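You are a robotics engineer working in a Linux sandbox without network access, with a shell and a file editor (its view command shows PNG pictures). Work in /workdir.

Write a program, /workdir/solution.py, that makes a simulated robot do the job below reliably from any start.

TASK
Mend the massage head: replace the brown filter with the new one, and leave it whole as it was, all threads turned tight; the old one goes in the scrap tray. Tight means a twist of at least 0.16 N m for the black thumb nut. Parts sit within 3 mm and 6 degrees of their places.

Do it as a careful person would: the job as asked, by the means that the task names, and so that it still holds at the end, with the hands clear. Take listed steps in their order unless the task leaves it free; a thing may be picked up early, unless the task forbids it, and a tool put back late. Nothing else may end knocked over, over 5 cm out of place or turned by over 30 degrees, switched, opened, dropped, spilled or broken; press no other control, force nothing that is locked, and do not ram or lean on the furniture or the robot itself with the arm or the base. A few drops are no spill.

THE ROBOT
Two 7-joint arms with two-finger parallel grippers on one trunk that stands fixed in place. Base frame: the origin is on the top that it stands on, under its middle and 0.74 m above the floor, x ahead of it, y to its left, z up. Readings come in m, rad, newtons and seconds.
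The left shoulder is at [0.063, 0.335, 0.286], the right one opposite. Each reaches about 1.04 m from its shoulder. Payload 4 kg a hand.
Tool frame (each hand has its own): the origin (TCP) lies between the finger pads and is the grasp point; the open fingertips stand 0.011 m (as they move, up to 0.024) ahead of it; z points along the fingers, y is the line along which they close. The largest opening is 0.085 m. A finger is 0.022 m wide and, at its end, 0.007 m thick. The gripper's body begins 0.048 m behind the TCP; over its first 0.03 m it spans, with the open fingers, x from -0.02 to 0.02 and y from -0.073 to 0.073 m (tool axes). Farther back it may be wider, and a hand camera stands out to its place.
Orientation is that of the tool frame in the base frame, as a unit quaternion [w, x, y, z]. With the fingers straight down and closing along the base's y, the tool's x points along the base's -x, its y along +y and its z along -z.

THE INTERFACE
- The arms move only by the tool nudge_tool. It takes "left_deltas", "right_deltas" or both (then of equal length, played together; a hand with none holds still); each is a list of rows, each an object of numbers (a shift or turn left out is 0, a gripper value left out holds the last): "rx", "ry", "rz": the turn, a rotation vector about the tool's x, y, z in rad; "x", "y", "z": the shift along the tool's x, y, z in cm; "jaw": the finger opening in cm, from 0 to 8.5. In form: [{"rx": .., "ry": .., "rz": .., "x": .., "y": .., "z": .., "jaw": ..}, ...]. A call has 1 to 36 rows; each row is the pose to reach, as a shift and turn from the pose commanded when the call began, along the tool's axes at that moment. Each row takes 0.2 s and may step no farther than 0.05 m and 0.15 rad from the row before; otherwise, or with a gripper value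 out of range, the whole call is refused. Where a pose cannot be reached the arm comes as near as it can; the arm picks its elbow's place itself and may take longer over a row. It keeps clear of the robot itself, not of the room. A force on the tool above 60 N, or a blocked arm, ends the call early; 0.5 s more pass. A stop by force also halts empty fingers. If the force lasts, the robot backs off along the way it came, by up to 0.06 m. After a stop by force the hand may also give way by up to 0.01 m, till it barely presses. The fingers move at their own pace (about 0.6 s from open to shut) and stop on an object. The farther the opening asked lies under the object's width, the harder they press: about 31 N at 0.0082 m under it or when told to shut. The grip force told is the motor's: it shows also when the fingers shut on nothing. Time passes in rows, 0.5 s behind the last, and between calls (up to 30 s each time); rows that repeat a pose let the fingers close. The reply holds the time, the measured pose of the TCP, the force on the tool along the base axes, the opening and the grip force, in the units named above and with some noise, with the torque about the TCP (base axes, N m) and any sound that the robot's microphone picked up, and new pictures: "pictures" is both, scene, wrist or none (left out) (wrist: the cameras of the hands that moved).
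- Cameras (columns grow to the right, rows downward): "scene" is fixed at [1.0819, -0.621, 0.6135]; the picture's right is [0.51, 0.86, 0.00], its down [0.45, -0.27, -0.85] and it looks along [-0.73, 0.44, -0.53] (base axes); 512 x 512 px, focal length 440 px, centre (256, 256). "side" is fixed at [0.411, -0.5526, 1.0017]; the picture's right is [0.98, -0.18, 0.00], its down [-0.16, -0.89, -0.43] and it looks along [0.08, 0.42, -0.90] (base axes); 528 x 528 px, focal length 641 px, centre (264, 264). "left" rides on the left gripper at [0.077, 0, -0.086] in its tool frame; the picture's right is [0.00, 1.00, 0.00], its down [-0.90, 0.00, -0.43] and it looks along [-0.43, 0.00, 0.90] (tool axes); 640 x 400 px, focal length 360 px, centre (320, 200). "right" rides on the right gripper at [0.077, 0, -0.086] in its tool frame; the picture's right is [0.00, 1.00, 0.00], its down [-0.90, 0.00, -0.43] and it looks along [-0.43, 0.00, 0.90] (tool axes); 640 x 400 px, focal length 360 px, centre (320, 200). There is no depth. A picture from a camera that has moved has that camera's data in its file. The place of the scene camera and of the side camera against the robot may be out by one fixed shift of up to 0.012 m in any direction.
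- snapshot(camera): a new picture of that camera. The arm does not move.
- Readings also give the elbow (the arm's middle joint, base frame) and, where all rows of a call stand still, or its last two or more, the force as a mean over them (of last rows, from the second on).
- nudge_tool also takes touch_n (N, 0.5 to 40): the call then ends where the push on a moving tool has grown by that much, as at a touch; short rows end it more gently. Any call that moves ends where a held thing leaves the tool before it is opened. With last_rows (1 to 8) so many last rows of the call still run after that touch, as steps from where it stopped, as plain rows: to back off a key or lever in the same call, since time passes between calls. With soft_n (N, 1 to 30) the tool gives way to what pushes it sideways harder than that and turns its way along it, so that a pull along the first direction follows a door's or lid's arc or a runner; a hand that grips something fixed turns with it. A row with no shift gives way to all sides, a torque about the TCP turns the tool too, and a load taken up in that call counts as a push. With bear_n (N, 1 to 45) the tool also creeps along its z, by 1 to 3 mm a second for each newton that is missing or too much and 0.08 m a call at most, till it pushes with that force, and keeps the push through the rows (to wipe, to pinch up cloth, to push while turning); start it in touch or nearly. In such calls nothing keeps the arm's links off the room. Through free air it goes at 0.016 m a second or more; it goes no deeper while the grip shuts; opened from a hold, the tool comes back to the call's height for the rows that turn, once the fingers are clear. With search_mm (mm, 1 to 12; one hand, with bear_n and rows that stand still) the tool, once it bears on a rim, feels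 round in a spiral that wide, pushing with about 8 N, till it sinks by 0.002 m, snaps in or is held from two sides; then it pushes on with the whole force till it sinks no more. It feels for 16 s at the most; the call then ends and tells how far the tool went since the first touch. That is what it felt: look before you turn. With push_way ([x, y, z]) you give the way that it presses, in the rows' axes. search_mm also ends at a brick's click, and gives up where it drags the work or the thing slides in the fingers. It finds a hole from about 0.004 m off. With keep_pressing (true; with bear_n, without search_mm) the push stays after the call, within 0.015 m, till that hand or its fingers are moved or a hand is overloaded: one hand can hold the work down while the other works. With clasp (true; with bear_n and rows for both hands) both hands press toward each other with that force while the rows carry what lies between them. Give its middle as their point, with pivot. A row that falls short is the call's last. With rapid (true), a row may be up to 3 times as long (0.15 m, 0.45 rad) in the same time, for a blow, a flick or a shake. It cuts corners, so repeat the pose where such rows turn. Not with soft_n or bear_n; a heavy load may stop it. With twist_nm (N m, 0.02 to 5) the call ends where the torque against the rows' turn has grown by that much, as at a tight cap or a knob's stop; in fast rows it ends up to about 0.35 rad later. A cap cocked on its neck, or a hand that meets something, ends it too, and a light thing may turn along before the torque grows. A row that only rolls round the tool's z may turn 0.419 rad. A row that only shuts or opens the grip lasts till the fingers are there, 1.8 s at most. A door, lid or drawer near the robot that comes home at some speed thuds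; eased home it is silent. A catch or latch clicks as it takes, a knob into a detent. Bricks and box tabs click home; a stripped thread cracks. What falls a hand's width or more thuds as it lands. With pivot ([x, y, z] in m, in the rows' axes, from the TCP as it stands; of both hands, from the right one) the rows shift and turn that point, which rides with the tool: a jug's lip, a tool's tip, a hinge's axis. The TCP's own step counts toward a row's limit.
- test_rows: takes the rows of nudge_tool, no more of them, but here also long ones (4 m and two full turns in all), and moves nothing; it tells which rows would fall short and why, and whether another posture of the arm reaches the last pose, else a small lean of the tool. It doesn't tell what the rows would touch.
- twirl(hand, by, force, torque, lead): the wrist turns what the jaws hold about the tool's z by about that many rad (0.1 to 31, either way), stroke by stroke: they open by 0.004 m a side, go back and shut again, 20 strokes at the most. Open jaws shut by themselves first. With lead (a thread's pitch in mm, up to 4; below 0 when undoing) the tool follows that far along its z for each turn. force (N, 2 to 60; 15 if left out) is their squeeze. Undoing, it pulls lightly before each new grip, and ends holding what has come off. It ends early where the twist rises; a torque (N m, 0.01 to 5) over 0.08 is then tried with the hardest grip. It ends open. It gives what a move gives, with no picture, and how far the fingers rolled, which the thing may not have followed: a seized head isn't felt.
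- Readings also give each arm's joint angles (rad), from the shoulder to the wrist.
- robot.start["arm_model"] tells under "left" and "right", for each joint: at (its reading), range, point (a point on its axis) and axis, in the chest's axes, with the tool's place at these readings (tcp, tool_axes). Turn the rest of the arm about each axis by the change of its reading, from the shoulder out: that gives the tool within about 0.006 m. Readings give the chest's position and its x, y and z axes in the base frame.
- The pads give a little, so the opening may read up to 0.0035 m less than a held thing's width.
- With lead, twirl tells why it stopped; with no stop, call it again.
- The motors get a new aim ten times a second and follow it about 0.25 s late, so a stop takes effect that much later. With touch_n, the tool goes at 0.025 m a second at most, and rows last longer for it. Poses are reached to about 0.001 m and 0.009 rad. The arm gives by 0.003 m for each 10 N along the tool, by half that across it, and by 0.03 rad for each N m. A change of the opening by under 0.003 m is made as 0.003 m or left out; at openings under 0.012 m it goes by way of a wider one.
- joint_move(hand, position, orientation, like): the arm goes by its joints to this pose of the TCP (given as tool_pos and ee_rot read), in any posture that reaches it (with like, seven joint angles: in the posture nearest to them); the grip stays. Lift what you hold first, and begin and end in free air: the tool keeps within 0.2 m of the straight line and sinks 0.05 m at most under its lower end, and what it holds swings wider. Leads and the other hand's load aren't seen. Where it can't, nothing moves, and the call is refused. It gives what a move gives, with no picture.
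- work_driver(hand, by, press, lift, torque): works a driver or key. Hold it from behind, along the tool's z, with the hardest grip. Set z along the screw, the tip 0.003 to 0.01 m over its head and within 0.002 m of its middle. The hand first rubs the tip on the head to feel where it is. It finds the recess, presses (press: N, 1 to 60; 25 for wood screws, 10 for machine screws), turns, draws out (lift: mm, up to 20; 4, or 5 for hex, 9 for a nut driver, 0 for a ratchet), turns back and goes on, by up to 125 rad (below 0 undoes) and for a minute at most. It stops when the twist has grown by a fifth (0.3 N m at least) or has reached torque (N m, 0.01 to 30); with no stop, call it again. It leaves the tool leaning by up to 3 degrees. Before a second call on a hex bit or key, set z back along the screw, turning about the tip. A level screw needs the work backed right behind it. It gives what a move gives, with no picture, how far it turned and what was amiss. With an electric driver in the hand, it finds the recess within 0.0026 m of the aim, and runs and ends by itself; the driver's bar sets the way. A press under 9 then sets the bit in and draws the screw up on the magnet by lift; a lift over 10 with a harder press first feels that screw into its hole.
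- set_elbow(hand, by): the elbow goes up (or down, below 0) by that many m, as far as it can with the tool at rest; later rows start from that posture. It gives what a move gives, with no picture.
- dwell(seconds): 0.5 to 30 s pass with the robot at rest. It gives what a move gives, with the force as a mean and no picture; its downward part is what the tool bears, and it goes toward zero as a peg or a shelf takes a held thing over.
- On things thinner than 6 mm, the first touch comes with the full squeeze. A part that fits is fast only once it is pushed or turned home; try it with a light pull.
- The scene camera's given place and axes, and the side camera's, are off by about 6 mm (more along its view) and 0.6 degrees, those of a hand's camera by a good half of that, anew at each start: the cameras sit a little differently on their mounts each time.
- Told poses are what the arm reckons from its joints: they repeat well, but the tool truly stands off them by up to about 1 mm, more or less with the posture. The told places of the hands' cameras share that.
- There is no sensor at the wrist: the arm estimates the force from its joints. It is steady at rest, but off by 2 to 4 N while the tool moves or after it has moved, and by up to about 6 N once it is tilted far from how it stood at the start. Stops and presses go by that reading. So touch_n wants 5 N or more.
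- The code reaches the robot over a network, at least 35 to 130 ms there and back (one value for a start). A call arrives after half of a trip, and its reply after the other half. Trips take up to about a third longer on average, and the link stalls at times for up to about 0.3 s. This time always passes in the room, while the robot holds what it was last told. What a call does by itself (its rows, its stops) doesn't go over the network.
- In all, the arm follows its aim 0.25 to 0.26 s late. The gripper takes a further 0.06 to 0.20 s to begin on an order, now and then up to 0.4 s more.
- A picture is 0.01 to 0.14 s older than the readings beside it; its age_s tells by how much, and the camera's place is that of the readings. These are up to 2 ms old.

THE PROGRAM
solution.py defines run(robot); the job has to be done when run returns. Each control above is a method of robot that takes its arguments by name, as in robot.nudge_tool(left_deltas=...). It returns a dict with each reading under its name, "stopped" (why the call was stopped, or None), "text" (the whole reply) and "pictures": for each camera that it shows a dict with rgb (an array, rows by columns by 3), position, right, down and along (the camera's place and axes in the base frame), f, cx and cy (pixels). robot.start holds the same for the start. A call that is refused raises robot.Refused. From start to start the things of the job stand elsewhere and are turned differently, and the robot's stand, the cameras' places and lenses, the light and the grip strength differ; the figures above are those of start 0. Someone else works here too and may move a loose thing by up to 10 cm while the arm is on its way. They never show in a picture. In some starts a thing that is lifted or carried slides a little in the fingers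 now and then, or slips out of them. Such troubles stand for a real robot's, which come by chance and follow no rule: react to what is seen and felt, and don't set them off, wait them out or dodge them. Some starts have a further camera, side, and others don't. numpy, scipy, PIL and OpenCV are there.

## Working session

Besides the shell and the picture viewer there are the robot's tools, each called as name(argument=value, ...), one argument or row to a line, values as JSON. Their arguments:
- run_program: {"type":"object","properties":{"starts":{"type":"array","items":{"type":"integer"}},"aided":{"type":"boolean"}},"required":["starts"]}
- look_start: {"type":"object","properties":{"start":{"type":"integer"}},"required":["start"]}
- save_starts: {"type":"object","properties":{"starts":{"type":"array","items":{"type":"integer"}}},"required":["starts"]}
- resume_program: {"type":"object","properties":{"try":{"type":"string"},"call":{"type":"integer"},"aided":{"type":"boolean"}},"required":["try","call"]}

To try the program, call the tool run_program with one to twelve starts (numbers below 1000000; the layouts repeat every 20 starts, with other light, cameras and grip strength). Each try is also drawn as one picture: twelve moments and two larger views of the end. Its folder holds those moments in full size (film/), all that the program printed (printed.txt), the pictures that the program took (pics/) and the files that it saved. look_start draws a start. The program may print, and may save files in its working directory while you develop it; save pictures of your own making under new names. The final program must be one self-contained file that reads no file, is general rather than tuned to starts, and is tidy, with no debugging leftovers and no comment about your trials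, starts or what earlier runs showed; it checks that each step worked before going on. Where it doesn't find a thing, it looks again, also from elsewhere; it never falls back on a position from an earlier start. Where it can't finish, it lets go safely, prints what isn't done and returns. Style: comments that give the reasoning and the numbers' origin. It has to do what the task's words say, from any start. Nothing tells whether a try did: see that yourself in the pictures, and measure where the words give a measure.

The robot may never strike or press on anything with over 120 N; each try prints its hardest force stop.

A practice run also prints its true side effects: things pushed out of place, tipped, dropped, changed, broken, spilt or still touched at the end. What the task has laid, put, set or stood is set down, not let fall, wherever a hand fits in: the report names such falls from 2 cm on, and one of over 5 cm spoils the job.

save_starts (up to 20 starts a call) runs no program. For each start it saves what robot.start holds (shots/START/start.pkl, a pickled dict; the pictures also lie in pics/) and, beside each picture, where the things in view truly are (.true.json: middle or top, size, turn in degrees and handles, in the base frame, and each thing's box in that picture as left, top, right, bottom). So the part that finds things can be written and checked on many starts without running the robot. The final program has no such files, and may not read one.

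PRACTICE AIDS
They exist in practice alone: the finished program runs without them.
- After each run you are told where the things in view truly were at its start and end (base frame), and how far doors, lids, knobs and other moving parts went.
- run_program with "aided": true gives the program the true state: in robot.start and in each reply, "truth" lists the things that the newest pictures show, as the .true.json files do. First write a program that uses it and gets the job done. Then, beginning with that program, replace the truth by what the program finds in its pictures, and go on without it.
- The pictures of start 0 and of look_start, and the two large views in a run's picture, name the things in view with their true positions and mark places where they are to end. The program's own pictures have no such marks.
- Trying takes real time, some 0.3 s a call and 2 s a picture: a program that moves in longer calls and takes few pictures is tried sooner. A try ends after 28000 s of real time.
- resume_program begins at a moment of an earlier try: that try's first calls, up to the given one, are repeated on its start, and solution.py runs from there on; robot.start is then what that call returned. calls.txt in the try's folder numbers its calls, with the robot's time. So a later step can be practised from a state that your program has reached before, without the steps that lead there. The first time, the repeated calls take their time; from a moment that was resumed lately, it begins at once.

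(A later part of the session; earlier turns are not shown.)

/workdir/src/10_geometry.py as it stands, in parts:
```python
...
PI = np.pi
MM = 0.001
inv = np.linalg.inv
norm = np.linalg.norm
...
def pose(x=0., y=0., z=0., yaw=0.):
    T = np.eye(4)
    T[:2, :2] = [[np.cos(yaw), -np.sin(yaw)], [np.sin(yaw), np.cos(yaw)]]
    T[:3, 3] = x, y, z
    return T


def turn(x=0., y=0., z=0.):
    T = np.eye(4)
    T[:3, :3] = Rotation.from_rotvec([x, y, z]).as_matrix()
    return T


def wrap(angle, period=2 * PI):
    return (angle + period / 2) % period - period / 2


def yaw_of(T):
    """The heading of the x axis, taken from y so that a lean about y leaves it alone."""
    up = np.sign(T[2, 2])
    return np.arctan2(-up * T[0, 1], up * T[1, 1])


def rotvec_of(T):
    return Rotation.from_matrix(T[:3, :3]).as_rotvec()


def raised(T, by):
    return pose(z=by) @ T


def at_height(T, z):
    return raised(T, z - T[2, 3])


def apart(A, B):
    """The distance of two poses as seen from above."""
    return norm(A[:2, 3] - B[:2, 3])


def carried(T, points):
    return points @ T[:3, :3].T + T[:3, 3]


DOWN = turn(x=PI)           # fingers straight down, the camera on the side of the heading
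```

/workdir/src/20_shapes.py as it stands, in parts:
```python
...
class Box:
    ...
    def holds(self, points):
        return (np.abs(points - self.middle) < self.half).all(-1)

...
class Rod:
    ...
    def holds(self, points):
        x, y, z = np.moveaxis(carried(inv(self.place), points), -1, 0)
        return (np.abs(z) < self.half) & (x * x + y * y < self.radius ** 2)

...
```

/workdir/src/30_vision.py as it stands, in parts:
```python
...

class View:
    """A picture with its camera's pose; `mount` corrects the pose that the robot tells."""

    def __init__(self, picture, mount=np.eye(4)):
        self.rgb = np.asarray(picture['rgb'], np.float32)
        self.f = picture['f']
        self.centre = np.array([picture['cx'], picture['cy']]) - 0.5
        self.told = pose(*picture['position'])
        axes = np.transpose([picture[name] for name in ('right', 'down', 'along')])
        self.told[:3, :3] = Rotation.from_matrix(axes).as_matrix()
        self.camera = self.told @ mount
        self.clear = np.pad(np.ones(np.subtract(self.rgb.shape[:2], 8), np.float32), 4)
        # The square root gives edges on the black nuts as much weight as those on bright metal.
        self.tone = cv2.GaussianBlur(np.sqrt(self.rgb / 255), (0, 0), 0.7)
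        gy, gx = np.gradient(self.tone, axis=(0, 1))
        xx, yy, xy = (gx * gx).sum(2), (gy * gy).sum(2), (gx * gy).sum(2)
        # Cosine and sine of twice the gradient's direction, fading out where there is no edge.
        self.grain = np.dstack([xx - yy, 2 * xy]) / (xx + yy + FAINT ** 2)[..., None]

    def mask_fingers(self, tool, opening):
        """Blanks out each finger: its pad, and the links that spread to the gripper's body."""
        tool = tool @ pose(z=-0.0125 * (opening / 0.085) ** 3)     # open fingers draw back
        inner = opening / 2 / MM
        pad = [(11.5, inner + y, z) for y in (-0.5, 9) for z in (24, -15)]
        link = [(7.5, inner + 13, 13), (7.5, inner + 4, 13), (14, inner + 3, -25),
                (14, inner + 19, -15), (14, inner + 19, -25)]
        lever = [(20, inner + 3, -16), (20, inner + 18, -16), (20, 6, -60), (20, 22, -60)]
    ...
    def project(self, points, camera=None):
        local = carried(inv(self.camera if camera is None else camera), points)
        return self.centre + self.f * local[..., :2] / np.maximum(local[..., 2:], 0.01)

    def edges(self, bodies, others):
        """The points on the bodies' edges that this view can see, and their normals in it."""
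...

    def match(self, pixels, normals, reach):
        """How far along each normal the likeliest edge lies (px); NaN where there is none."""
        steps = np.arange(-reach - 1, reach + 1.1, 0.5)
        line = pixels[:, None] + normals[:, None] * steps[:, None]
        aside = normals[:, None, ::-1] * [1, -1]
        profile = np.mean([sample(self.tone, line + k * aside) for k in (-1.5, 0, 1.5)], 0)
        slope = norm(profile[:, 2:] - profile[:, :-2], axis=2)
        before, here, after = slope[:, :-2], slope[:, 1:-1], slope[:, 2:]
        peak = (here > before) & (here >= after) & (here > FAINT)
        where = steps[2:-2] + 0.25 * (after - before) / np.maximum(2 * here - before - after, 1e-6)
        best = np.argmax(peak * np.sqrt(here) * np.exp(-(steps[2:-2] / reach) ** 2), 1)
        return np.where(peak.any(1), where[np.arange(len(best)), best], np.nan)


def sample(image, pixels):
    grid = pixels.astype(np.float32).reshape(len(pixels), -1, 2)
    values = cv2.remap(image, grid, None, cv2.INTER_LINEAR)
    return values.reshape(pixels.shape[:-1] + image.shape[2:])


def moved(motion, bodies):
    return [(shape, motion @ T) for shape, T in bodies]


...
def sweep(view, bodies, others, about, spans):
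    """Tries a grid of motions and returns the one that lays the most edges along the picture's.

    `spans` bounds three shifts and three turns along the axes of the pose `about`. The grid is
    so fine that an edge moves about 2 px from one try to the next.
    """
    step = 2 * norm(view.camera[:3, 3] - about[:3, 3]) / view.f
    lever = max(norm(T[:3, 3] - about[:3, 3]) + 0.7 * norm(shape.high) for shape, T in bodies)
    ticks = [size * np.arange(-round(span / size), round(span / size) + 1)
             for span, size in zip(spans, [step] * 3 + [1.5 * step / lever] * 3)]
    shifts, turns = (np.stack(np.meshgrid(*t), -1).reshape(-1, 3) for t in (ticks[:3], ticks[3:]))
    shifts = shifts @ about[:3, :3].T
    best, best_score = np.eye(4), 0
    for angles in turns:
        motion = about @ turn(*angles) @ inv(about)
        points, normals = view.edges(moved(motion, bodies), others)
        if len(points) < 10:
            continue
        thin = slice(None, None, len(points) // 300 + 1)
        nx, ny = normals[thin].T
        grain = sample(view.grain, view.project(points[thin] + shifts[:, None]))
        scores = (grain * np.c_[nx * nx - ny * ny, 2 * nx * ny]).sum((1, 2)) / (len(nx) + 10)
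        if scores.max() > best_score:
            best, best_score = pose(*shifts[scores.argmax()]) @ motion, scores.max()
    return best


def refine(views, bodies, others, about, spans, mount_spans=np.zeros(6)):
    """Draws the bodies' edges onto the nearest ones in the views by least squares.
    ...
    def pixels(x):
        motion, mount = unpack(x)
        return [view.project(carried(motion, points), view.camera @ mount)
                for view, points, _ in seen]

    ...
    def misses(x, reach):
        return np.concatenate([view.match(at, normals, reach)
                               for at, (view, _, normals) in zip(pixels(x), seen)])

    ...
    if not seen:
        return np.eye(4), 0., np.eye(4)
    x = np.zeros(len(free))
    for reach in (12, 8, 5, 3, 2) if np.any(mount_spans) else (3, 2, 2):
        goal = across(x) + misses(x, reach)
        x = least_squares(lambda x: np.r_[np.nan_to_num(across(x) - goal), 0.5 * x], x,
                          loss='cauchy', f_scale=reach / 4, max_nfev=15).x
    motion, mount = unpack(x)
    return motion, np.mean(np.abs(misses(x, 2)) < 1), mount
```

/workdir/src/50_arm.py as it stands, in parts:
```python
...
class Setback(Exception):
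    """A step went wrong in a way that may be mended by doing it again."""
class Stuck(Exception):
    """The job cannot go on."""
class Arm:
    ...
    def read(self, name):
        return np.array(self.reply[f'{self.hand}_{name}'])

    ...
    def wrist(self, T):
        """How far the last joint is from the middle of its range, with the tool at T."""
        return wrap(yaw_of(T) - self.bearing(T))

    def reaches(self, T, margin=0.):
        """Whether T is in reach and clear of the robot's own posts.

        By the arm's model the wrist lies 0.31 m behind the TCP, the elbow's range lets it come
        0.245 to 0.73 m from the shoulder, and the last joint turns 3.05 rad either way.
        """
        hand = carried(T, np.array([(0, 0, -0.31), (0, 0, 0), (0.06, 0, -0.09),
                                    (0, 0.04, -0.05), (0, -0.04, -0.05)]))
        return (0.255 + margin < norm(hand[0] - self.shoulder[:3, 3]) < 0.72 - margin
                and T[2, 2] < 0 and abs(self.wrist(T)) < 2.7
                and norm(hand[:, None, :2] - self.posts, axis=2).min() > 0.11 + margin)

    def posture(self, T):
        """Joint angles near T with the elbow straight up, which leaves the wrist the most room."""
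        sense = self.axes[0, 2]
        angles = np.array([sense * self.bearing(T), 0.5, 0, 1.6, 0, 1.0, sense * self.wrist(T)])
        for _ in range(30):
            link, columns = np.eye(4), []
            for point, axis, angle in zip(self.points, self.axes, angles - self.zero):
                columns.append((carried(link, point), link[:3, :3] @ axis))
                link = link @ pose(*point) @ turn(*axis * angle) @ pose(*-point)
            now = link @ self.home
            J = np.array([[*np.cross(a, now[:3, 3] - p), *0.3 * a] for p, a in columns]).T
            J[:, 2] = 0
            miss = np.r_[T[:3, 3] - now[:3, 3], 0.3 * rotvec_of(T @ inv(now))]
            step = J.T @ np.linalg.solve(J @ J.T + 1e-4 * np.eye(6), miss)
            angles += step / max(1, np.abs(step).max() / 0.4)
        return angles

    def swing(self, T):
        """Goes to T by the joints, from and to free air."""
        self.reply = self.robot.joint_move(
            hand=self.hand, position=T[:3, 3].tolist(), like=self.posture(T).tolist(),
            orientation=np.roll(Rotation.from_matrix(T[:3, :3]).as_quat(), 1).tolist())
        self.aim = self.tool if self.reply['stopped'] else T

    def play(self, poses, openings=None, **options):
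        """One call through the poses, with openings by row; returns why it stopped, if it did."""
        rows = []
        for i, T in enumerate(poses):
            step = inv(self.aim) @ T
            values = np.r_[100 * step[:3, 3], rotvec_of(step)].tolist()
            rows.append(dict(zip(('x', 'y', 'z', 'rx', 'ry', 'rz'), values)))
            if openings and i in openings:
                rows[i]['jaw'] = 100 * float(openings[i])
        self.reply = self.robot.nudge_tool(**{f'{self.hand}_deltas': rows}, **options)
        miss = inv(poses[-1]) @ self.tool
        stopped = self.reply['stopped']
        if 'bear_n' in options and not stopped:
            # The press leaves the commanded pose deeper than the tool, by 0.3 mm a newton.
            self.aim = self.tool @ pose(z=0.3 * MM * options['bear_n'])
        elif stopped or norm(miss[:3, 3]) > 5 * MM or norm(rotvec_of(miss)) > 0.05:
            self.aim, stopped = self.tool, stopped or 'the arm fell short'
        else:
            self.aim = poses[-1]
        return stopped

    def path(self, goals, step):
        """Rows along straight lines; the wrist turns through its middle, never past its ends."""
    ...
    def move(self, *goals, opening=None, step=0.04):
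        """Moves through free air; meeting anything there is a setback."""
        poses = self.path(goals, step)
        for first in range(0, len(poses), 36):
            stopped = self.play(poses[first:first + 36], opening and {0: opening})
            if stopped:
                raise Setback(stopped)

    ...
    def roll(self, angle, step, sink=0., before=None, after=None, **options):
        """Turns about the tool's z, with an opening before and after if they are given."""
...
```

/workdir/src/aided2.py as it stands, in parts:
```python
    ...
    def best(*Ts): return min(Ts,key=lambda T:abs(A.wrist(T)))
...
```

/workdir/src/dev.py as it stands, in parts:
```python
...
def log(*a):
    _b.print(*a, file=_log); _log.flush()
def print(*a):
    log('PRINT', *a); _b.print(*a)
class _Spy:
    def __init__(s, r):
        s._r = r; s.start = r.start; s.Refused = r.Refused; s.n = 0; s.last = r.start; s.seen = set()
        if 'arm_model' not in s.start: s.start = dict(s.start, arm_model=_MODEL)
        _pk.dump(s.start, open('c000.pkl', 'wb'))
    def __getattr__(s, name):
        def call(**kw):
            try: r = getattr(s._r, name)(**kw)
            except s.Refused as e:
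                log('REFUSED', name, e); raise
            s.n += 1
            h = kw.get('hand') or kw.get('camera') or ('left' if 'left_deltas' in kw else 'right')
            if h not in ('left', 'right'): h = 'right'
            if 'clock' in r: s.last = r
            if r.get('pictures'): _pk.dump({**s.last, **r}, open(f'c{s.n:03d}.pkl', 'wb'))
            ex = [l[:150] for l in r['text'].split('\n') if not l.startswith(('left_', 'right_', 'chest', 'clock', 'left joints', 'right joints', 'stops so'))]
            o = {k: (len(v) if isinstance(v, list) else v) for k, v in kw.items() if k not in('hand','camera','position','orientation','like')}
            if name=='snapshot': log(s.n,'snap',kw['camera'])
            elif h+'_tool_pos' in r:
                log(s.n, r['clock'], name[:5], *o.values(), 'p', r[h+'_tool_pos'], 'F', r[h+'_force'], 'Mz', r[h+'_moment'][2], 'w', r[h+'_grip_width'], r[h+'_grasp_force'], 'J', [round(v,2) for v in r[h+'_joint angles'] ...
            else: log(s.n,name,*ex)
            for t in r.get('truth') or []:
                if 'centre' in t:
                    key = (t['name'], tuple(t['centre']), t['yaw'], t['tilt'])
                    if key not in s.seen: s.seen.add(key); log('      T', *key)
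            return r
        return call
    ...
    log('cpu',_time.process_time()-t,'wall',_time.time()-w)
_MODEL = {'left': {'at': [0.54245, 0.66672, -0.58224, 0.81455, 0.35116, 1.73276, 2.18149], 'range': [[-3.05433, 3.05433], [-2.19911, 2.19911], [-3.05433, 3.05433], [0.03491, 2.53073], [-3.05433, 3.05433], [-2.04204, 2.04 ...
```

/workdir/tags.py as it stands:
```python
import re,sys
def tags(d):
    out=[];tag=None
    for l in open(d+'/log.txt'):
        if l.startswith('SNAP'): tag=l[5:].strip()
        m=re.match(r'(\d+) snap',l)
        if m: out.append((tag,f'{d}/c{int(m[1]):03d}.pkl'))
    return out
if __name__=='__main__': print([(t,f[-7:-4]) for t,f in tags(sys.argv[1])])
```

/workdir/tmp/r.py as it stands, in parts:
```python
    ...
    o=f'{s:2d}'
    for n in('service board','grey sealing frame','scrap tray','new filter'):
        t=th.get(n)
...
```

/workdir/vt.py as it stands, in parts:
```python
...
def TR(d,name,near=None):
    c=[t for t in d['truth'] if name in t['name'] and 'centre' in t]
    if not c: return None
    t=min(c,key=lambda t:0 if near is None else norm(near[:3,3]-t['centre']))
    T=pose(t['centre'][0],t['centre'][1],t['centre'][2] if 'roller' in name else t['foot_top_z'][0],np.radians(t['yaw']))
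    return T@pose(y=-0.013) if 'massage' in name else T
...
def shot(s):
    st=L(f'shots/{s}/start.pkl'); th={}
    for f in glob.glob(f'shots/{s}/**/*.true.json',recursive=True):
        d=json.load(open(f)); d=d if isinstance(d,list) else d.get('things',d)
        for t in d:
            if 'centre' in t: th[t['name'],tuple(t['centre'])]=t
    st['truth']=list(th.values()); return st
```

```bash
cd /workdir && grep -m1 "^{" runs/014_start4/log.txt | cut -c1-700; grep joint runs/014_start*/log.txt | grep -v RES | grep -v test_ | cut -c1-200 | head -4; for s in 4 11; do grep RES runs/014_start$s/log.txt | sed 's/RES //; s/left hand//; s/right hand//; s/would fall short//; s/(1 is at the shoulder)//; s/nothing moved.*//' | cut -c1-135 | awk 'NR<=36 || NR%3==1'; done
```

```text
{'stopped': None, 'text': 'left hand would fall short: row 1, 2 (row 1: the arm would meet the other arm; short by 0.008 m and 0.035 rad; no clear posture reaches the last pose from here; it does with the tool turned by [-0.192, 0.192, 0.0] rad about the base axes)', 'left hand would fall short': 'row 1, 2 (row 1: the arm would meet the other arm; short by 0.008 m and 0.035 rad; no clear posture reaches the last pose from here; it does with the tool turned by [-0.192, 0.192, 0.0] rad about the base axes)', 'truth': [{'name': 'massage head', 'centre': [0.261, -0.1, 0.043], 'size': [0.164, 0.116, 0.07], 'yaw': 83.0, 'tilt': 0, 'foot_top_z': [0.008, 0.078]}, {'name': 'new filter', 'centre': [0.
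runs/014_start11/log.txt:1 3.3 joint p [0.4319, 0.406, 0.4198] F [0.8, -0.5, -1.2] Mz -0.16 w 0.0851 0.1 J [-0.18, 0.16, 0.03, 1.32, -0.01, 1.66, 2.4]
runs/014_start11/log.txt:2 11.4 joint p [0.3298, -0.1502, 0.2498] F [-0.3, 1.2, -0.2] Mz -0.05 w 0.0851 0.0 J [0.57, 0.11, -0.02, 1.94, 0.0, 1.09, 0.0]
runs/014_start11/log.txt:{'stopped': None, 'text': 'right hand would fall short: row 1, 2 (row 1: joint 4 at its end (1 is at the shoulder); short by 0.066 m and 0.157 rad; no clear posture reaches th
runs/014_start4/log.txt:1 4.2 joint p [0.2651, -0.6496, 0.4198] F [2.2, 0.2, -0.7] Mz -0.09 w 0.0851 0.1 J [-0.96, 0.15, 0.06, 1.33, -0.01, 1.66, -2.9]
(0.06, -0.33) 0.11 0 0 True  : row 1, 2 (row 1: the arm would meet the other arm; short by 0.008 m and 0.035 rad; no clear posture reac
(0.06, -0.33) 0.11 0 0.26 True every row is in reach
(0.06, -0.33) 0.11 0 0.52 True every row is in reach
(0.06, -0.33) 0.11 -1.57 0 False  : row 1, 2 (row 1: the arm would meet the robot's body; short by 0.036 m and 0.07 rad; no clear postu
(0.06, -0.33) 0.11 -1.57 0.26 False  : row 1, 2 (row 1: the arm would meet the robot's body; short by 0.008 m and 0.017 rad; no clear p
(0.06, -0.33) 0.11 -1.57 0.52 True every row is in reach
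(0.06, -0.33) 0.11 -3.14 0 False  : row 1, 2 (row 1: the arm would meet the other arm; short by 0.071 m and 0.559 rad; no clear posture
(0.06, -0.33) 0.11 -3.14 0.26 False  : row 1, 2 (row 1: the arm would meet the other arm; short by 0.029 m and 0.244 rad; no clear post
(0.06, -0.33) 0.11 -3.14 0.52 True every row is in reach
(0.06, -0.33) 0.14 0 0 True every row is in reach
(0.06, -0.33) 0.14 0 0.26 True every row is in reach
(0.06, -0.33) 0.14 0 0.52 False every row is in reach
(0.06, -0.33) 0.14 -1.57 0 False every row is in reach
(0.06, -0.33) 0.14 -1.57 0.26 True every row is in reach
(0.06, -0.33) 0.14 -1.57 0.52 False every row is in reach
(0.06, -0.33) 0.14 -3.14 0 False  : row 1, 2 (row 1: the arm would meet the other arm; short by 0.034 m and 0.297 rad; no clear posture
(0.06, -0.33) 0.14 -3.14 0.26 True every row is in reach
(0.06, -0.33) 0.14 -3.14 0.52 False every row is in reach
(0.06, -0.33) 0.17 0 0 True every row is in reach
(0.06, -0.33) 0.17 0 0.26 True every row is in reach
(0.06, -0.33) 0.17 0 0.52 False  : row 1, 2 (row 1: joint 4 at its end ; short by 0.038 m and 0.175 rad; no clear posture reaches the l
(0.06, -0.33) 0.17 -1.57 0 True every row is in reach
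(0.06, -0.33) 0.17 -1.57 0.26 True every row is in reach
(0.06, -0.33) 0.17 -1.57 0.52 False  : row 1, 2 (row 1: joint 4 at its end ; short by 0.016 m and 0.052 rad; no clear posture reaches t
(0.06, -0.33) 0.17 -3.14 0 True every row is in reach
(0.06, -0.33) 0.17 -3.14 0.26 True every row is in reach
(0.06, -0.33) 0.17 -3.14 0.52 False  : row 1, 2 (row 1: joint 4 at its end ; short by 0.011 m and 0.087 rad; no clear posture reaches t
(0.06, -0.33) 0.2 0 0 True every row is in reach
(0.06, -0.33) 0.2 0 0.26 False every row is in reach
(0.06, -0.33) 0.2 0 0.52 False  : row 1, 2 (row 1: joint 4 at its end ; short by 0.059 m and 0.314 rad; no clear posture reaches the la
(0.06, -0.33) 0.2 -1.57 0 True every row is in reach
(0.06, -0.33) 0.2 -1.57 0.26 False every row is in reach
(0.06, -0.33) 0.2 -1.57 0.52 False  : row 1, 2 (row 1: joint 4 at its end ; short by 0.031 m and 0.105 rad; no clear posture reaches th
(0.06, -0.33) 0.2 -3.14 0 True every row is in reach
(0.06, -0.33) 0.2 -3.14 0.26 False every row is in reach
(0.06, -0.33) 0.2 -3.14 0.52 False  : row 1, 2 (row 1: joint 4 at its end ; short by 0.021 m and 0.192 rad; no clear posture reaches th
(0, 0) 0.11 0 0 True every row is in reach
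(0, 0) 0.11 -1.57 0 False every row is in reach
(0, 0) 0.11 -3.14 0 False every row is in reach
(0, 0) 0.14 0 0 True every row is in reach
(0, 0) 0.14 -1.57 0 False every row is in reach
(0, 0) 0.14 -3.14 0 False every row is in reach
(0, 0) 0.17 0 0 True every row is in reach
(0, 0) 0.17 -1.57 0 True every row is in reach
(0, 0) 0.17 -3.14 0 True every row is in reach
(0, 0) 0.2 0 0 True every row is in reach
(0, 0) 0.2 -1.57 0 True every row is in reach
(0, 0) 0.2 -3.14 0 True every row is in reach
(0.06, -0.33) 0.11 0 0 False  : row 1, 2 (row 1: joint 4 at its end ; short by 0.066 m and 0.157 rad; no clear posture reaches the last
(0.06, -0.33) 0.11 0 0.26 False  : row 2 (row 2: joint 4 at its end ; short by 0.07 m and 0.0 rad; no clear posture reaches the last po
(0.06, -0.33) 0.11 0 0.52 True every row is in reach
(0.06, -0.33) 0.11 1.57 0 False  : row 1, 2 (row 1: joint 4 at its end ; short by 0.064 m and 0.244 rad; no clear posture reaches the l
(0.06, -0.33) 0.11 1.57 0.26 False  : row 1, 2 (row 1: the arm would meet the robot's body; short by 0.009 m and 0.035 rad; no clear po
(0.06, -0.33) 0.11 1.57 0.52 True every row is in reach
(0.06, -0.33) 0.14 0 0 False  : row 1, 2 (row 1: joint 4 at its end ; short by 0.039 m and 0.087 rad; no clear posture reaches the last
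(0.06, -0.33) 0.14 0 0.26 False every row is in reach
(0.06, -0.33) 0.14 0 0.52 True every row is in reach
(0.06, -0.33) 0.14 1.57 0 False  : row 1, 2 (row 1: joint 4 at its end ; short by 0.044 m and 0.175 rad; no clear posture reaches the l
(0.06, -0.33) 0.14 1.57 0.26 False every row is in reach
(0.06, -0.33) 0.14 1.57 0.52 True every row is in reach
(0.06, -0.33) 0.17 0 0 False  : row 2 (row 2: joint 4 at its end ; short by 0.093 m and 0.0 rad; no clear posture reaches the last pose
(0.06, -0.33) 0.17 0 0.26 True every row is in reach
(0.06, -0.33) 0.17 0 0.52 True every row is in reach
(0.06, -0.33) 0.17 1.57 0 False  : row 2 (row 2: joint 4 at its end ; short by 0.093 m and 0.0 rad; no clear posture reaches the last p
(0.06, -0.33) 0.17 1.57 0.26 True every row is in reach
(0.06, -0.33) 0.17 1.57 0.52 True every row is in reach
(0.06, -0.33) 0.2 0 0 False  : row 2 (row 2: joint 4 at its end ; short by 0.064 m and 0.0 rad; no clear posture reaches the last pose 
(0.06, -0.33) 0.2 0 0.26 True every row is in reach
(0.06, -0.33) 0.2 0 0.52 True every row is in reach
(0.06, -0.33) 0.2 1.57 0 False  : row 2 (row 2: joint 4 at its end ; short by 0.062 m and 0.0 rad; no clear posture reaches the last po
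(0.06, -0.33) 0.2 1.57 0.26 True every row is in reach
(0.06, -0.33) 0.2 1.57 0.52 True every row is in reach
(0, 0) 0.11 0 0 True every row is in reach
(0, 0) 0.11 0 0.26 True every row is in reach
(0, 0) 0.11 0 0.52 True every row is in reach
(0, 0) 0.11 1.57 0 False  : row 2 (row 2: the arm would meet the robot's body; short by 0.004 m and 0.0 rad; no clear posture reaches t
(0, 0) 0.11 1.57 0.26 False every row is in reach
(0, 0) 0.11 1.57 0.52 True every row is in reach
(0, 0) 0.14 0 0 True every row is in reach
(0, 0) 0.14 0 0.26 True every row is in reach
(0, 0) 0.14 0 0.52 True every row is in reach
(0, 0) 0.14 1.57 0 False every row is in reach
(0, 0) 0.14 1.57 0.26 True every row is in reach
(0, 0) 0.14 1.57 0.52 True every row is in reach
(0, 0) 0.17 0 0 True every row is in reach
(0, 0) 0.17 1.57 0 True every row is in reach
(0, 0) 0.2 0 0 True every row is in reach
(0, 0) 0.2 1.57 0 True every row is in reach
```

```bash
cd /workdir && python3 - <<'E'
s=open('src/30_vision.py').read()
s=s.replace('''

class View:''','''
PLAIN, BLUE, BROWN, GREEN = range(4)


class View:''',1)
s=s.replace('''[..., None]

    def mask_fingers''','''[..., None]
        # Log(red / blue) is -0.3 on the board, 0.15 on grey and green and 0.65 on the wood, and
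        # the rollers' surplus of green is 0.2; the limits lie midway, beyond any colour cast.
        red, green, blue = np.moveaxis(2 * np.log(self.tone + 0.01), 2, 0)
        cold, warm = red - blue < -0.08, red - blue > 0.45
        self.colours = np.float32(np.dstack(
            [~cold & ~warm, cold, warm, ~cold & ~warm & (green - (red + blue) / 2 > 0.11)]))

    def mask_fingers''')
s=s.replace('''def moved(motion''','''def plan(views, middle, reach, cell):
    """The colours that any view shows on a level square round `middle`; rows run along its x."""
    ticks = cell * np.arange(-round(reach / cell), round(reach / cell) + 1)
    points = carried(middle, np.stack(np.meshgrid(ticks, ticks, [0], indexing='ij'), -1)[:, :, 0])
    return points, np.max([sample(view.colours * view.clear[..., None], view.project(points))
                           for view in views], 0)


def lookalikes(views, pattern, middle, reach):
    """Yields the level poses round `middle` that match a colour pattern, best first.

    The pattern lists rectangles (colour, length, width in mm), each inside the one before.
    Each counts the same in the score, and so does a border where the first colour must end.
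    """
    first, length, width = pattern[0]
    cell = max(2.5, length / 50)
    points, colours = plan(views, middle, reach, cell * MM)
    layers = [(1 - colours[..., first], length + 8 * cell, width + 8 * cell)]
    layers += [(colours[..., colour], *size) for colour, *size in pattern]
    half = int(np.hypot(length, width) / 2 / cell) + 6
    x, y = np.mgrid[-half:half + 1, -half:half + 1] * cell
    yaws = np.arange(0, PI, PI / 36)
    scores = np.zeros((len(yaws), *colours.shape[:2]))
    for score, cos, sin in zip(scores, np.cos(yaws), np.sin(yaws)):
        areas = [(np.abs(cos * x + sin * y) < a / 2) & (np.abs(cos * y - sin * x) < b / 2)
                 for _, a, b in layers]
        for (mask, *_), area, hole in zip(layers, areas, areas[1:] + [np.False_]):
            kernel = np.float32(area & ~hole)
            score += cv2.filter2D(mask, -1, kernel / kernel.sum() / len(layers))
    while scores.max() > 0.6:           # a patch of any one colour scores 0.5
        k, i, j = np.unravel_index(scores.argmax(), scores.shape)
        yield pose(*points[i, j], yaws[k] + yaw_of(middle))
        scores[:, norm(points - points[i, j], axis=2) < 0.7 * width * MM] = 0


def moved(motion''')
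s=s.replace('''    return motion, np.mean(np.abs(misses(x, 2)) < 1), mount
''','''    aligned = np.concatenate([view.alignment(at, normals)
                              for at, (view, _, normals) in zip(pixels(x), seen)])
    return motion, np.mean((np.abs(misses(x, 2)) < 1) & (aligned > 0.3)), mount
''')
s=s.replace('''        nx, ny = normals[thin].T
        grain = sample(view.grain, view.project(points[thin] + shifts[:, None]))
        scores = (grain * np.c_[nx * nx - ny * ny, 2 * nx * ny]).sum((1, 2)) / (len(nx) + 10)
''','''        points, normals = points[thin], normals[thin]
        scores = view.alignment(view.project(points + shifts[:, None]), normals).mean(1)
''')
s=s.replace('''    def match(self''','''    def alignment(self, pixels, normals):
        """From 1 where the picture has a clear edge with that normal to -1 where one crosses."""
        nx, ny = normals.T
        return (sample(self.grain, pixels) * np.c_[nx * nx - ny * ny, 2 * nx * ny]).sum(-1)

    def match(self''')
open('src/30_vision.py','w').write(s)
s=open('src/50_arm.py').read()
a=s.index("        hand = carried(T"); b=s.index("    def posture")
s=s[:a]+'''        # Wrist, TCP, camera and both knuckles, each with the room it needs from a post's axis.
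        hand = carried(T, np.array([(0, 0, -0.31), (0, 0, 0), (0.06, 0, -0.09),
                                    (0, 0.04, -0.05), (0, -0.04, -0.05)]))
        room = norm(hand[:, :2] - self.posts[:, None], axis=2) - [0.14, 0.09, 0.11, 0.11, 0.11]
        return (0.255 + margin < norm(hand[0] - self.shoulder[:3, 3]) < 0.725 - margin
                and T[2, 2] < 0 and abs(self.wrist(T)) < 2.7 and room.min() > margin)

'''+s[b:]
open('src/50_arm.py','w').write(s)
E
cat > tmp/t.py <<'E'
from vt import *
for s in range(20):
    if s==17: continue
    st=shot(s); B=TR(st,'board'); o=[]
    for cams in(('scene',),('scene','side','left','right')):
        vs=[View(st['pictures'][c]) for c in cams]; t=time.time()
        T=next(lookalikes(vs,[(BLUE,520,220)],pose(.45,0,.008),.75),None)
        o+=[None if T is None else (round(1000*apart(T,B)),round(np.degrees(wrap(yaw_of(T)-yaw_of(B),PI))))]
    print(s,o,round(time.time()-t,2),end=' | ')
E
./py tmp/t.py
```

```text
0 [(6, 1), (6, 1)] 0.1 | 1 [(26, 0), (5, 0)] 0.1 | 2 [(11, -3), (5, -3)] 0.1 | 3 [(23, -1), (21, -1)] 0.1 | 4 [(21, 0), (9, 0)] 0.12 | 5 [(11, 2), (11, 2)] 0.1 | 6 [(3, 0), (3, 0)] 0.1 | 7 [(10, -2), (10, -2)] 0.1 | 8 [(28, 3), (18, -2)] 0.1 | 9 [(13, 1), (10, 1)] 0.1 | 10 [(10, 2), (3, -3)] 0.1 | 11 [(5, -2), (5, -2)] 0.1 | 12 [(3, -2), (3, -2)] 0.1 | 13 [(6, -2), (5, -2)] 0.1 | 14 [(5, 1), (5, 1)] 0.1 | 15 [(22, 0), (9, 0)] 0.1 | 16 [(10, 1), (10, 1)] 0.1 | 18 [(7, 1), (7, 1)] 0.1 | 19 [(8, 1), (9, 1)] 0.1 | 
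```

```bash
cd /workdir && python3 - <<'E'
s=open('src/30_vision.py').read()
s=s.replace("PLAIN, BLUE, BROWN, GREEN = range(4)","PLAIN, GROUND, BLUE, BROWN, GREEN = range(5)")
s=s.replace('''        self.colours = np.float32(np.dstack(
            [~cold & ~warm, cold, warm, ~cold & ~warm & (green - (red + blue) / 2 > 0.11)]))
''','''        plain = ~cold & ~warm
        self.colours = np.float32(np.dstack(
            [plain, ~plain, cold, warm, plain & (green - (red + blue) / 2 > 0.11)]))
''')
a=s.index("def lookalikes"); b=s.index("def moved(motion")
s=s[:a]+'''def lookalikes(views, pattern, middle, reach):
    """Up to four level poses round `middle` that match a colour pattern, best first.

    The pattern lists rectangles (colour, length, width in mm), each inside the one before. The
    worst filled of them gives the score, which is halved if the first colour goes on outside.
    """
    first, length, width = pattern[0]
    cell = max(2.5, length / 50)
    points, colours = plan(views, middle, reach, cell * MM)
    layers = [(first, length + 8 * cell, width + 8 * cell), *pattern]
    half = int(np.hypot(length, width) / 2 / cell) + 6
    x, y = np.mgrid[-half:half + 1, -half:half + 1] * cell
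    yaws, scores, found = np.arange(0, PI, PI / 36), [], []
    for cos, sin in zip(np.cos(yaws), np.sin(yaws)):
        areas = [(np.abs(cos * x + sin * y) < a / 2) & (np.abs(cos * y - sin * x) < b / 2)
                 for _, a, b in layers]
        rings = [area & ~hole for area, hole in zip(areas, areas[1:] + [np.False_])]
        outside, *filled = [cv2.filter2D(colours[..., layer[0]], -1, ring / ring.sum())
                            for layer, ring in zip(layers, rings)]
        scores.append(np.min(filled, 0) * (1 - outside / 2))
    scores = np.array(scores)
    while scores.max() > 0.25 and len(found) < 4:
        k, i, j = np.unravel_index(scores.argmax(), scores.shape)
        found.append(pose(*points[i, j], yaws[k] + yaw_of(middle)))
        scores[:, norm(points - points[i, j], axis=2) < 0.7 * width * MM] = 0
    return found


'''+s[b:]
open('src/30_vision.py','w').write(s)
E
cat > src/40_parts.py <<'E'

# ---------------------------------------------------------------------------------------------
# The things on the bench: how they look, where they sit and how they are gripped.

@dataclass(eq=False)
class Part:
    name: str
    shape: Shape
    pattern: list               # its colours from above, see `lookalikes`
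    face: float                 # the height of that pattern over its origin
    turns: tuple = (1, 1, 1)    # its axes about which a turn can be seen
    holds: list = ()            # (pose of the fingertips on it, its width there), best first
    seat: np.ndarray = None     # its place in the housing
    entry: float = 0.           # how far above that place it starts to be guided
    pose: np.ndarray = None
    seated: bool = False
    sure: bool = False          # whether `pose` is good to a few mm, or only where to search

    @property
    def body(self):
        return self.shape, self.pose

    @property
    def twins(self):
        """The turns about its upright axis that leave it as it is."""
        return [pose(yaw=yaw) for yaw in np.arange(0, 2 * PI, PI if self.turns[2] else PI / 6)]

    def spans(self, shift, yaw, rise=0., tilt=0.):
        return np.r_[shift, shift, rise, np.multiply(self.turns, (tilt, tilt, yaw))]


def hold(height, width, y=0., yaw=0.):
    return pose(0, y * MM, height * MM, yaw), width * MM


def make_nut(x):
    # The fingertips stay 6 mm over the frame, so the pads cover the whole knob.
    return Part('thumb nut', NUT, [(PLAIN, 24, 24)], 14 * MM, (1, 1, 0), [hold(6, 26)],
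                pose(x * MM, 0, 57 * MM), 7 * MM, seated=True)


def make_frame():
    return Part('frame', FRAME, [(PLAIN, 164, 90), (GROUND, 116, 70)], 5 * MM, (1, 1, 1),
                [hold(6, 8, y) for y in (41, -41)], pose(z=52 * MM), 18 * MM, seated=True)


def make_roller(x):
    # The fingertips pass the widest line by 8 mm and stay 6 mm over what the roller lies on.
    return Part('roller', ROLLER, [(GREEN, 28, 68)], 0, (1, 0, 1), [hold(-8, 28, yaw=PI / 2)],
                pose(x * MM, 0, 46.5 * MM), 10 * MM, seated=True)


def make_filter(name, colour, seated):
    # By its tab, 3 mm over the pleats: across it, or end to end where the arm needs that.
    return Part(name, FILTER, [(colour, 72, 44), (BLUE, 11, 26)], 12 * MM, (1, 1, 1),
                [hold(11, 12, yaw=PI / 2), hold(11, 28)], pose(z=8 * MM), 7 * MM, seated=seated)

E
sed -i '1i from dataclasses import dataclass\nfrom itertools import product\n' src/10_geometry.py
cat > src/60_bench.py <<'E'

# ---------------------------------------------------------------------------------------------
# What is where, kept up to date with the working hand's camera.

BOARD_TOP = 8 * MM
TRAVEL = 0.135              # TCP height at which a held part passes 1 cm over the whole head
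SURE = 0.55                 # share of edges that confirms a pose; a true one has about 0.8
CAMERA = pose(0.077, 0, -0.086)     # in the tool frame, from the robot's description
REST = {'left': 0.2, 'right': -1.0}     # bearings at which an idle arm is out of the other's way


class Bench:
    def __init__(self, robot):
        self.robot = robot
        self.arm = None
        self.mount = np.eye(4)
        self.held = self.grip = None        # the part in the hand, and the tool's pose on it
        self.overview = []
        self.board = Part('board', BOARD, [(BLUE, 520, 220)], BOARD_TOP)
        self.housing = Part('massage head', HOUSING, [(PLAIN, 164, 90)], 45 * MM)
        self.tray = Part('scrap tray', TRAY, [(PLAIN, 106, 82)], 20 * MM)
        self.nuts = [make_nut(x) for x in (-70, 70)]
        self.frame = make_frame()
        self.rollers = [make_roller(x) for x in (-24, 24)]
        self.old = make_filter('brown filter', BROWN, True)
        self.new = make_filter('new filter', PLAIN, False)
        self.parts = [self.board, self.housing, self.tray, *self.nuts, self.frame, *self.rollers,
                      self.old, self.new]
        self.housing.pose = np.eye(4)
        for part in self.group(self.housing)[1:]:
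            part.pose, part.sure = part.seat, True

    def group(self, part):
        """The part and what moves with it."""
        return [part] + [p for p in self.parts if p.seated and part is self.housing]

    def bodies(self, part, T):
        return moved(T @ inv(part.pose), [p.body for p in self.group(part)])

    def others(self, part):
        return [p.body for p in self.parts if p not in self.group(part)
                and p.sure and (self.housing.sure or not p.seated)]

    def note(self, part, T):
        for member, (_, place) in zip(self.group(part), self.bodies(part, T)):
            member.pose = place
        part.sure = True

    def ground(self, T):
        """The height of the board or table under T."""
        return BOARD_TOP * BOARD.holds((inv(self.board.pose) @ at_height(T, MM))[None, :3, 3])[0]

    # Looking.

    def picture(self):
        arm = self.arm
        view = View(self.robot.snapshot(camera=arm.hand)['pictures'][arm.hand], self.mount)
        view.mask_fingers(arm.tool, arm.read('grip_width'))
        if self.held:
            self.held.pose = arm.tool @ inv(self.grip)
        return view

    def fly(self, T, opening=None):
        """Goes up, across and down to T."""
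        arm = self.arm
        arm.move(at_height(arm.aim, max(arm.aim[2, 3], TRAVEL)),
                 at_height(T, max(T[2, 3], TRAVEL)), T, opening=opening)

    def viewpoint(self, target, height, heading):
        """The tool pose from which the camera, aslant by 25 degrees, has the target mid-picture."""
        T = pose(*target[:3, 3], heading) @ pose(0.42 * height, 0, height) @ DOWN @ inv(CAMERA)
        return at_height(T, max(T[2, 3], TRAVEL))

    def look_at(self, target, height, earlier=()):
        """A picture from as near that viewpoint as the arm gets, and away from earlier views."""
        arm, options = self.arm, []
        for wrist in np.linspace(-2.4, 2.4, 13):
            ideal = self.viewpoint(target, height, arm.bearing(target) + wrist)
            for x, y in product(np.linspace(-0.24, 0.24, 13), repeat=2):
                T = ideal @ pose(x, y)
                effort = abs(arm.wrist(T) - arm.wrist(arm.aim)) + 0.5 * abs(arm.wrist(T))
                repeats = sum(apart(T @ CAMERA, view.camera) < 0.1 for view in earlier)
                options.append((np.hypot(x, y) + 0.015 * effort + repeats, T))
        options.sort(key=lambda option: option[0])
        T = next((T for _, T in options if arm.reaches(T, 0.015)), None)
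        if T is None:
            raise Setback('there is no view of that place within reach')
        self.fly(T, None if self.held else 0.085)
        return self.picture()

    def fit(self, view, part, T, spans, about=None):
        """The part's best pose within the spans of T, and the share of edges that confirm it."""
        about = T if about is None else about
        others = self.others(part)
        rough = sweep(view, self.bodies(part, T), others, about, spans)
        fine, share, _ = refine([view], self.bodies(part, rough @ T), others, rough @ about, spans)
        return fine @ rough @ T, share

    def confirm(self, view, part, shift=8 * MM, yaw=0.06):
        """Corrects the pose of a part that should be about where it was."""
        T, share = self.fit(view, part, part.pose, part.spans(shift, yaw))
        part.sure = share > SURE
        if not part.sure:
            raise Setback(f'the {part.name} is not where it was expected')
        self.note(part, T)

    def detect(self, views, part, middle, reach):
        """Searches wide views by colour, then tells the part from its lookalikes by its edges."""
        ride = -part.shape.low[2]
        level = pose(*middle[:2, 3], BOARD_TOP + ride + part.face)
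        if part.pose is None:
            part.pose = middle
        rivals = [T for shape, T in self.others(part) if shape is part.shape]
        fits = [self.fit(view, part, at_height(T, self.ground(T) + ride), part.spans(0.016, 0.15))
                for view in views for T in lookalikes([view], part.pattern, level, reach)
                if sample(view.clear, view.project(T[None, :3, 3])) > 0.99]
        fits = [(T, share) for T, share in fits if all(apart(T, R) > 0.015 for R in rivals)]
        T, share = max(fits, key=lambda fit: fit[1], default=(None, 0))
        if share > 0.8 * SURE:          # a hint is enough, as a close look follows
            self.note(part, T)
        return part.sure

    def examine(self, part):
        """Finds a part's height and tilt too, from two close views."""
        views = []
        for _ in range(2):
            views.append(self.look_at(raised(part.pose, part.face), 0.19, views))
        level = [self.fit(view, part, part.pose, part.spans(0.012, 0.1))[0] for view in views]
        # Each view fixes a ray to the part; it lies where the two rays pass closest.
        eyes = [view.camera[:3, 3] for view in views]
        rays = [T[:3, 3] - eye for T, eye in zip(level, eyes)]
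        along = np.linalg.lstsq(np.c_[rays[0], -rays[1]], eyes[1] - eyes[0], rcond=None)[0][0]
        middle = pose(*(along - 1) * rays[0]) @ level[0]
        fits = []
        for x, y in product(*[(0, -0.2, 0.2)[:1 + 2 * shows] for shows in part.turns[:2]]):
            T = middle @ turn(x, y)
            motion, share, _ = refine(views, self.bodies(part, T), self.others(part), T,
                                      part.spans(5 * MM, 0.1, 5 * MM, 0.2))
            fits.append((motion @ T, share))
        T, share = max(fits, key=lambda fit: fit[1])
        flat = pose(*T[:2, 3], self.ground(T) - part.shape.low[2], yaw_of(T))
        if abs(T[2, 3] - flat[2, 3]) < 2.5 * MM and T[2, 2] > np.cos(0.06):
            T = flat
        self.note(part, T)
        part.sure = share > SURE
        return part.sure

    def find(self, part):
        """Makes sure of a part's pose, searching from more and more places if need be."""
        views, last = [], part.pose
        for height, reach in ((0.3, 0.16), (0.3, 0.25), (0.4, 0.4), (0.4, 0.5)):
            if not part.sure:
                views.append(self.look_at(at_height(last, 0), height, views))
                if self.detect(views[-1:], part, last, reach):
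                    self.examine(part)
        if not part.sure:
            self.note(part, last)
            part.sure = False
            if not (self.detect(self.scan(), part, self.board.pose, 0.45) and self.examine(part)):
                raise Stuck(f'the {part.name} cannot be found')

    # Getting to know the bench.

    def scan(self):
        """Three overlapping pictures along the board."""
        self.overview = [self.look_at(self.board.pose @ pose(x), 0.33) for x in (0.18, 0, -0.18)]
        return self.overview

    def survey(self):
        """Finds the board, gives the work to the arm that suits it and finds the things on it."""
        arms = [Arm(self.robot, hand) for hand in REST]
        cameras = self.robot.start['pictures']
        views = [View(picture) for picture in cameras.values()]
        for bearings in (None, (0.2, -1.0), (-0.6, -0.4), (0.4, 0.4)):
            if bearings:                # not in sight yet: clear the view and look round
                for arm, bearing in zip(arms, bearings):
                    arm.rise(bearing, 0.)
                views = [View(self.robot.snapshot(camera=name)['pictures'][name])
                         for name in cameras]
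            found = lookalikes(views, self.board.pattern, pose(0.4, 0, BOARD_TOP), 0.75)
            if found:
                break
        else:
            raise Stuck('the board cannot be found')
        self.board.pose = at_height(found[0], 0)
        # An upright hand works from 0.25 to 0.7 m from its shoulder; the middle suits it best.
        self.arm, idle = sorted(arms, key=lambda arm: abs(apart(arm.shoulder, found[0]) - 0.45))
        idle.rise(REST[idle.hand], np.clip(idle.wrist(idle.aim), -2.4, 2.4))
        self.arm.rise(self.arm.bearing(found[0]), 0.)
        if not self.detect(self.scan(), self.housing, self.board.pose, 0.3):
            self.overview.append(self.look_at(self.board.pose, 0.4, self.overview))
            if not self.detect(self.overview[-1:], self.housing, self.board.pose, 0.4):
                raise Stuck('the massage head cannot be found')
        self.calibrate()
        for view in self.overview:
            view.camera = view.told @ self.mount
        T = at_height(lookalikes(self.overview, self.board.pattern, found[0], 0.45)[0], 0)
        for view in self.overview[::2]:
            T = self.fit(view, self.board, T, self.board.spans(0.02, 0.06))[0]
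        self.note(self.board, T)
        for part in (self.tray, self.new):
            if self.detect(self.overview, part, self.board.pose, 0.4):
                self.examine(part)
            self.find(part)

    def calibrate(self):
        """Learns how the hand camera truly sits, from four views of the head all round it."""
        head, views, places = self.housing, [], []
        for wrist, aside in ((-PI / 2, 0), (0, 0.05), (0, -0.05), (PI / 2, 0)):
            heading = self.arm.bearing(head.pose) + wrist
            self.fly(self.viewpoint(self.frame.pose, 0.17, heading) @ pose(y=aside))
            views.append(self.picture())
            places.append(self.fit(views[-1], head, head.pose, head.spans(0.014, 0.02, 5 * MM))[0])
        # A camera shifted by d on its mount shows the head shifted by -d along the camera's axes.
        A = np.vstack([np.c_[np.eye(3, 2), -view.camera[:3, :3]] for view in views])
        b = np.concatenate([raised(T, -BOARD_TOP)[:3, 3] for T in places])
        x, y, *shift = np.linalg.lstsq(A, b, rcond=None)[0]
        for view in views:
            view.camera = view.camera @ pose(*shift)
        T = pose(x, y, BOARD_TOP, yaw_of(places[0]))
        motion, share, rest = refine(views, self.bodies(head, T), [], T, head.spans(5 * MM, 0.05),
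                                     [3 * MM] * 3 + [0.006] * 3)
        if share < SURE:
            raise Setback('the views of the massage head disagree')
        self.mount = self.mount @ pose(*shift) @ rest
        self.note(head, motion @ T)

    def free_spot(self, part):
        """A bare, level place for the part near the head: on the board, else well on the table."""
        cell = 4 * MM
        points, colours = plan(self.overview, raised(self.board.pose, BOARD_TOP), 0.4, cell)
        x, y, _ = np.moveaxis(np.abs(carried(inv(self.board.pose), points)) - BOARD.high, 2, 0)
        beyond = np.maximum(x, y)       # how far outside the board
        taken = np.zeros(beyond.shape, bool)
        for other in self.parts:
            if other not in (part, self.board):
                local = np.abs(carried(inv(pose(*other.pose[:3, 3], yaw_of(other.pose))), points))
                gap = 0.025 if other is self.housing else 0.015     # the knuckles are as low as it
                taken |= (local[..., :2] < other.shape.high[:2] + gap).all(-1)

        def filled(mask, margin):
            size = 2 * np.ceil((part.shape.high[1::-1] + margin) / cell).astype(int) + 1
            return cv2.blur(np.float32(mask), tuple(size))

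        on_board = (filled(beyond < 0, 0.004) > 0.999) & (filled(colours[..., BLUE], 0) > 0.9)
        on_table = (filled(beyond > 0, 0.02) > 0.999) & (
            filled((colours[..., GROUND] > 0.5) | (beyond < 0.01), 0.06) > 0.98)
        usable = (on_board | on_table) & (filled(taken, 0.008) < 0.001)
        cost = norm(points - self.housing.pose[:3, 3], axis=2) + 0.08 * on_table
        for point in points[usable][np.argsort(cost[usable])]:
            # Lying as the board does, a roller could only roll along the table's edge.
            T = pose(*point, yaw_of(self.board.pose))
            T = at_height(T, self.ground(T) - part.shape.low[2])
            tools = [pose(*T[:2, 3], z, self.arm.bearing(T) + wrist) @ DOWN
                     for z, wrist in product((0.04, TRAVEL), (-2, 0, 2))]
            if all(self.arm.reaches(tool, 0.015 + part.holds[0][0][1, 3]) for tool in tools):
                return T
        raise Stuck(f'there is no free place for the {part.name}')

E
python3 - <<'E'
s=open('/workdir/src/50_arm.py').read()
a=s.index("    def swing"); b=s.index("    def play")
s=s[:a]+'''    def rise(self, bearing, wrist):
        """Draws in above all that stands on the table, then swings round to that bearing."""
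        def perch(bearing, wrist):
            return at_height(self.shoulder, 0.42) @ pose(yaw=bearing) @ pose(0.4, yaw=wrist) @ DOWN

        self.play(self.path([perch(self.bearing(self.aim), self.wrist(self.aim))], 0.04))
        T = perch(bearing, wrist)
        self.reply = self.robot.joint_move(
            hand=self.hand, position=T[:3, 3].tolist(), like=self.posture(T).tolist(),
            orientation=np.roll(Rotation.from_matrix(T[:3, :3]).as_quat(), 1).tolist())
        self.aim = self.tool if self.reply['stopped'] else T

'''+s[b:]
open('/workdir/src/50_arm.py','w').write(s)
s=open('/workdir/src/dev.py').read()
s=s.replace("_MODEL = {","""def _P(T): return np.r_[T[:3,3]*1000,np.degrees([yaw_of(T),np.arccos(min(1,abs(T[2,2])))])].round(1)
def _hook():
    fit=Bench.fit
    def f(self,view,part,T,spans,about=None):
        t=_time.process_time(); R,s=fit(self,view,part,T,spans,about)
        log('   FIT',part.name,_P(R),round(s,2),'moved',_P(inv(T)@R),'cpu',round(_time.process_time()-t,2)); return R,s
    Bench.fit=f
    def wrapm(C,name):
        g=getattr(C,name)
        def f(self,*a,**k):
            log('>>',name,*[x.name for x in a if isinstance(x,Part)])
            r=g(self,*a,**k)
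            if name in('examine','detect'): log('<<',name,r,*[_P(x.pose) for x in a if isinstance(x,Part)])
            if name=='calibrate': log('<< mount',self.mount[:3,3]*1000,np.degrees(rotvec_of(self.mount)),_P(self.housing.pose))
            if name=='free_spot': log('<< spot',_P(r))
            return r
        setattr(C,name,f)
    for n in('examine','detect','calibrate','free_spot'): wrapm(Bench,n)
    if 'Job' in globals():
        for n in('take','park','seat','unscrew','tighten','scrap'):
            if hasattr(Job,n): wrapm(Job,n)
if 'Bench' in globals(): _hook()
_MODEL = {""")
s=s.replace("_pk.dump({**s.last, **r}, open(f'c{s.n:03d}.pkl', 'wb'))","_pk.dump({**s.last, **r, 'world': _world()}, open(f'c{s.n:03d}.pkl', 'wb'))")
s=s.replace("class _Spy:","""_B=[]
def _world(): return _B and dict(mount=_B[0].mount,grip=_B[0].grip,held=_B[0].held and _B[0].parts.index(_B[0].held),parts=[(p.name,p.pose,p.seated,p.sure) for p in _B[0].parts])
class _Spy:""")
s=s.replace("    fit=Bench.fit\n","""    init=Bench.__init__
    def i(self,r): init(self,r); _B.append(self)
    Bench.__init__=i
    fit=Bench.fit
""")
open('/workdir/src/dev.py','w').write(s)
E
cat > tmp/x.py <<'E'
def run(robot):
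    b=Bench(robot); b.survey()
    for p in(*b.nuts,b.frame,*b.rollers,b.new):
        T=b.free_spot(p); p.seated=False; b.note(p,T)
    b.picture()
E
cat src/[1-6]0_*.py tmp/x.py src/dev.py > solution.py; df -h /workdir | tail -1; python3 -c "import solution"
```

```text
/dev/vda        252G  1.9G   80G   3% /
```

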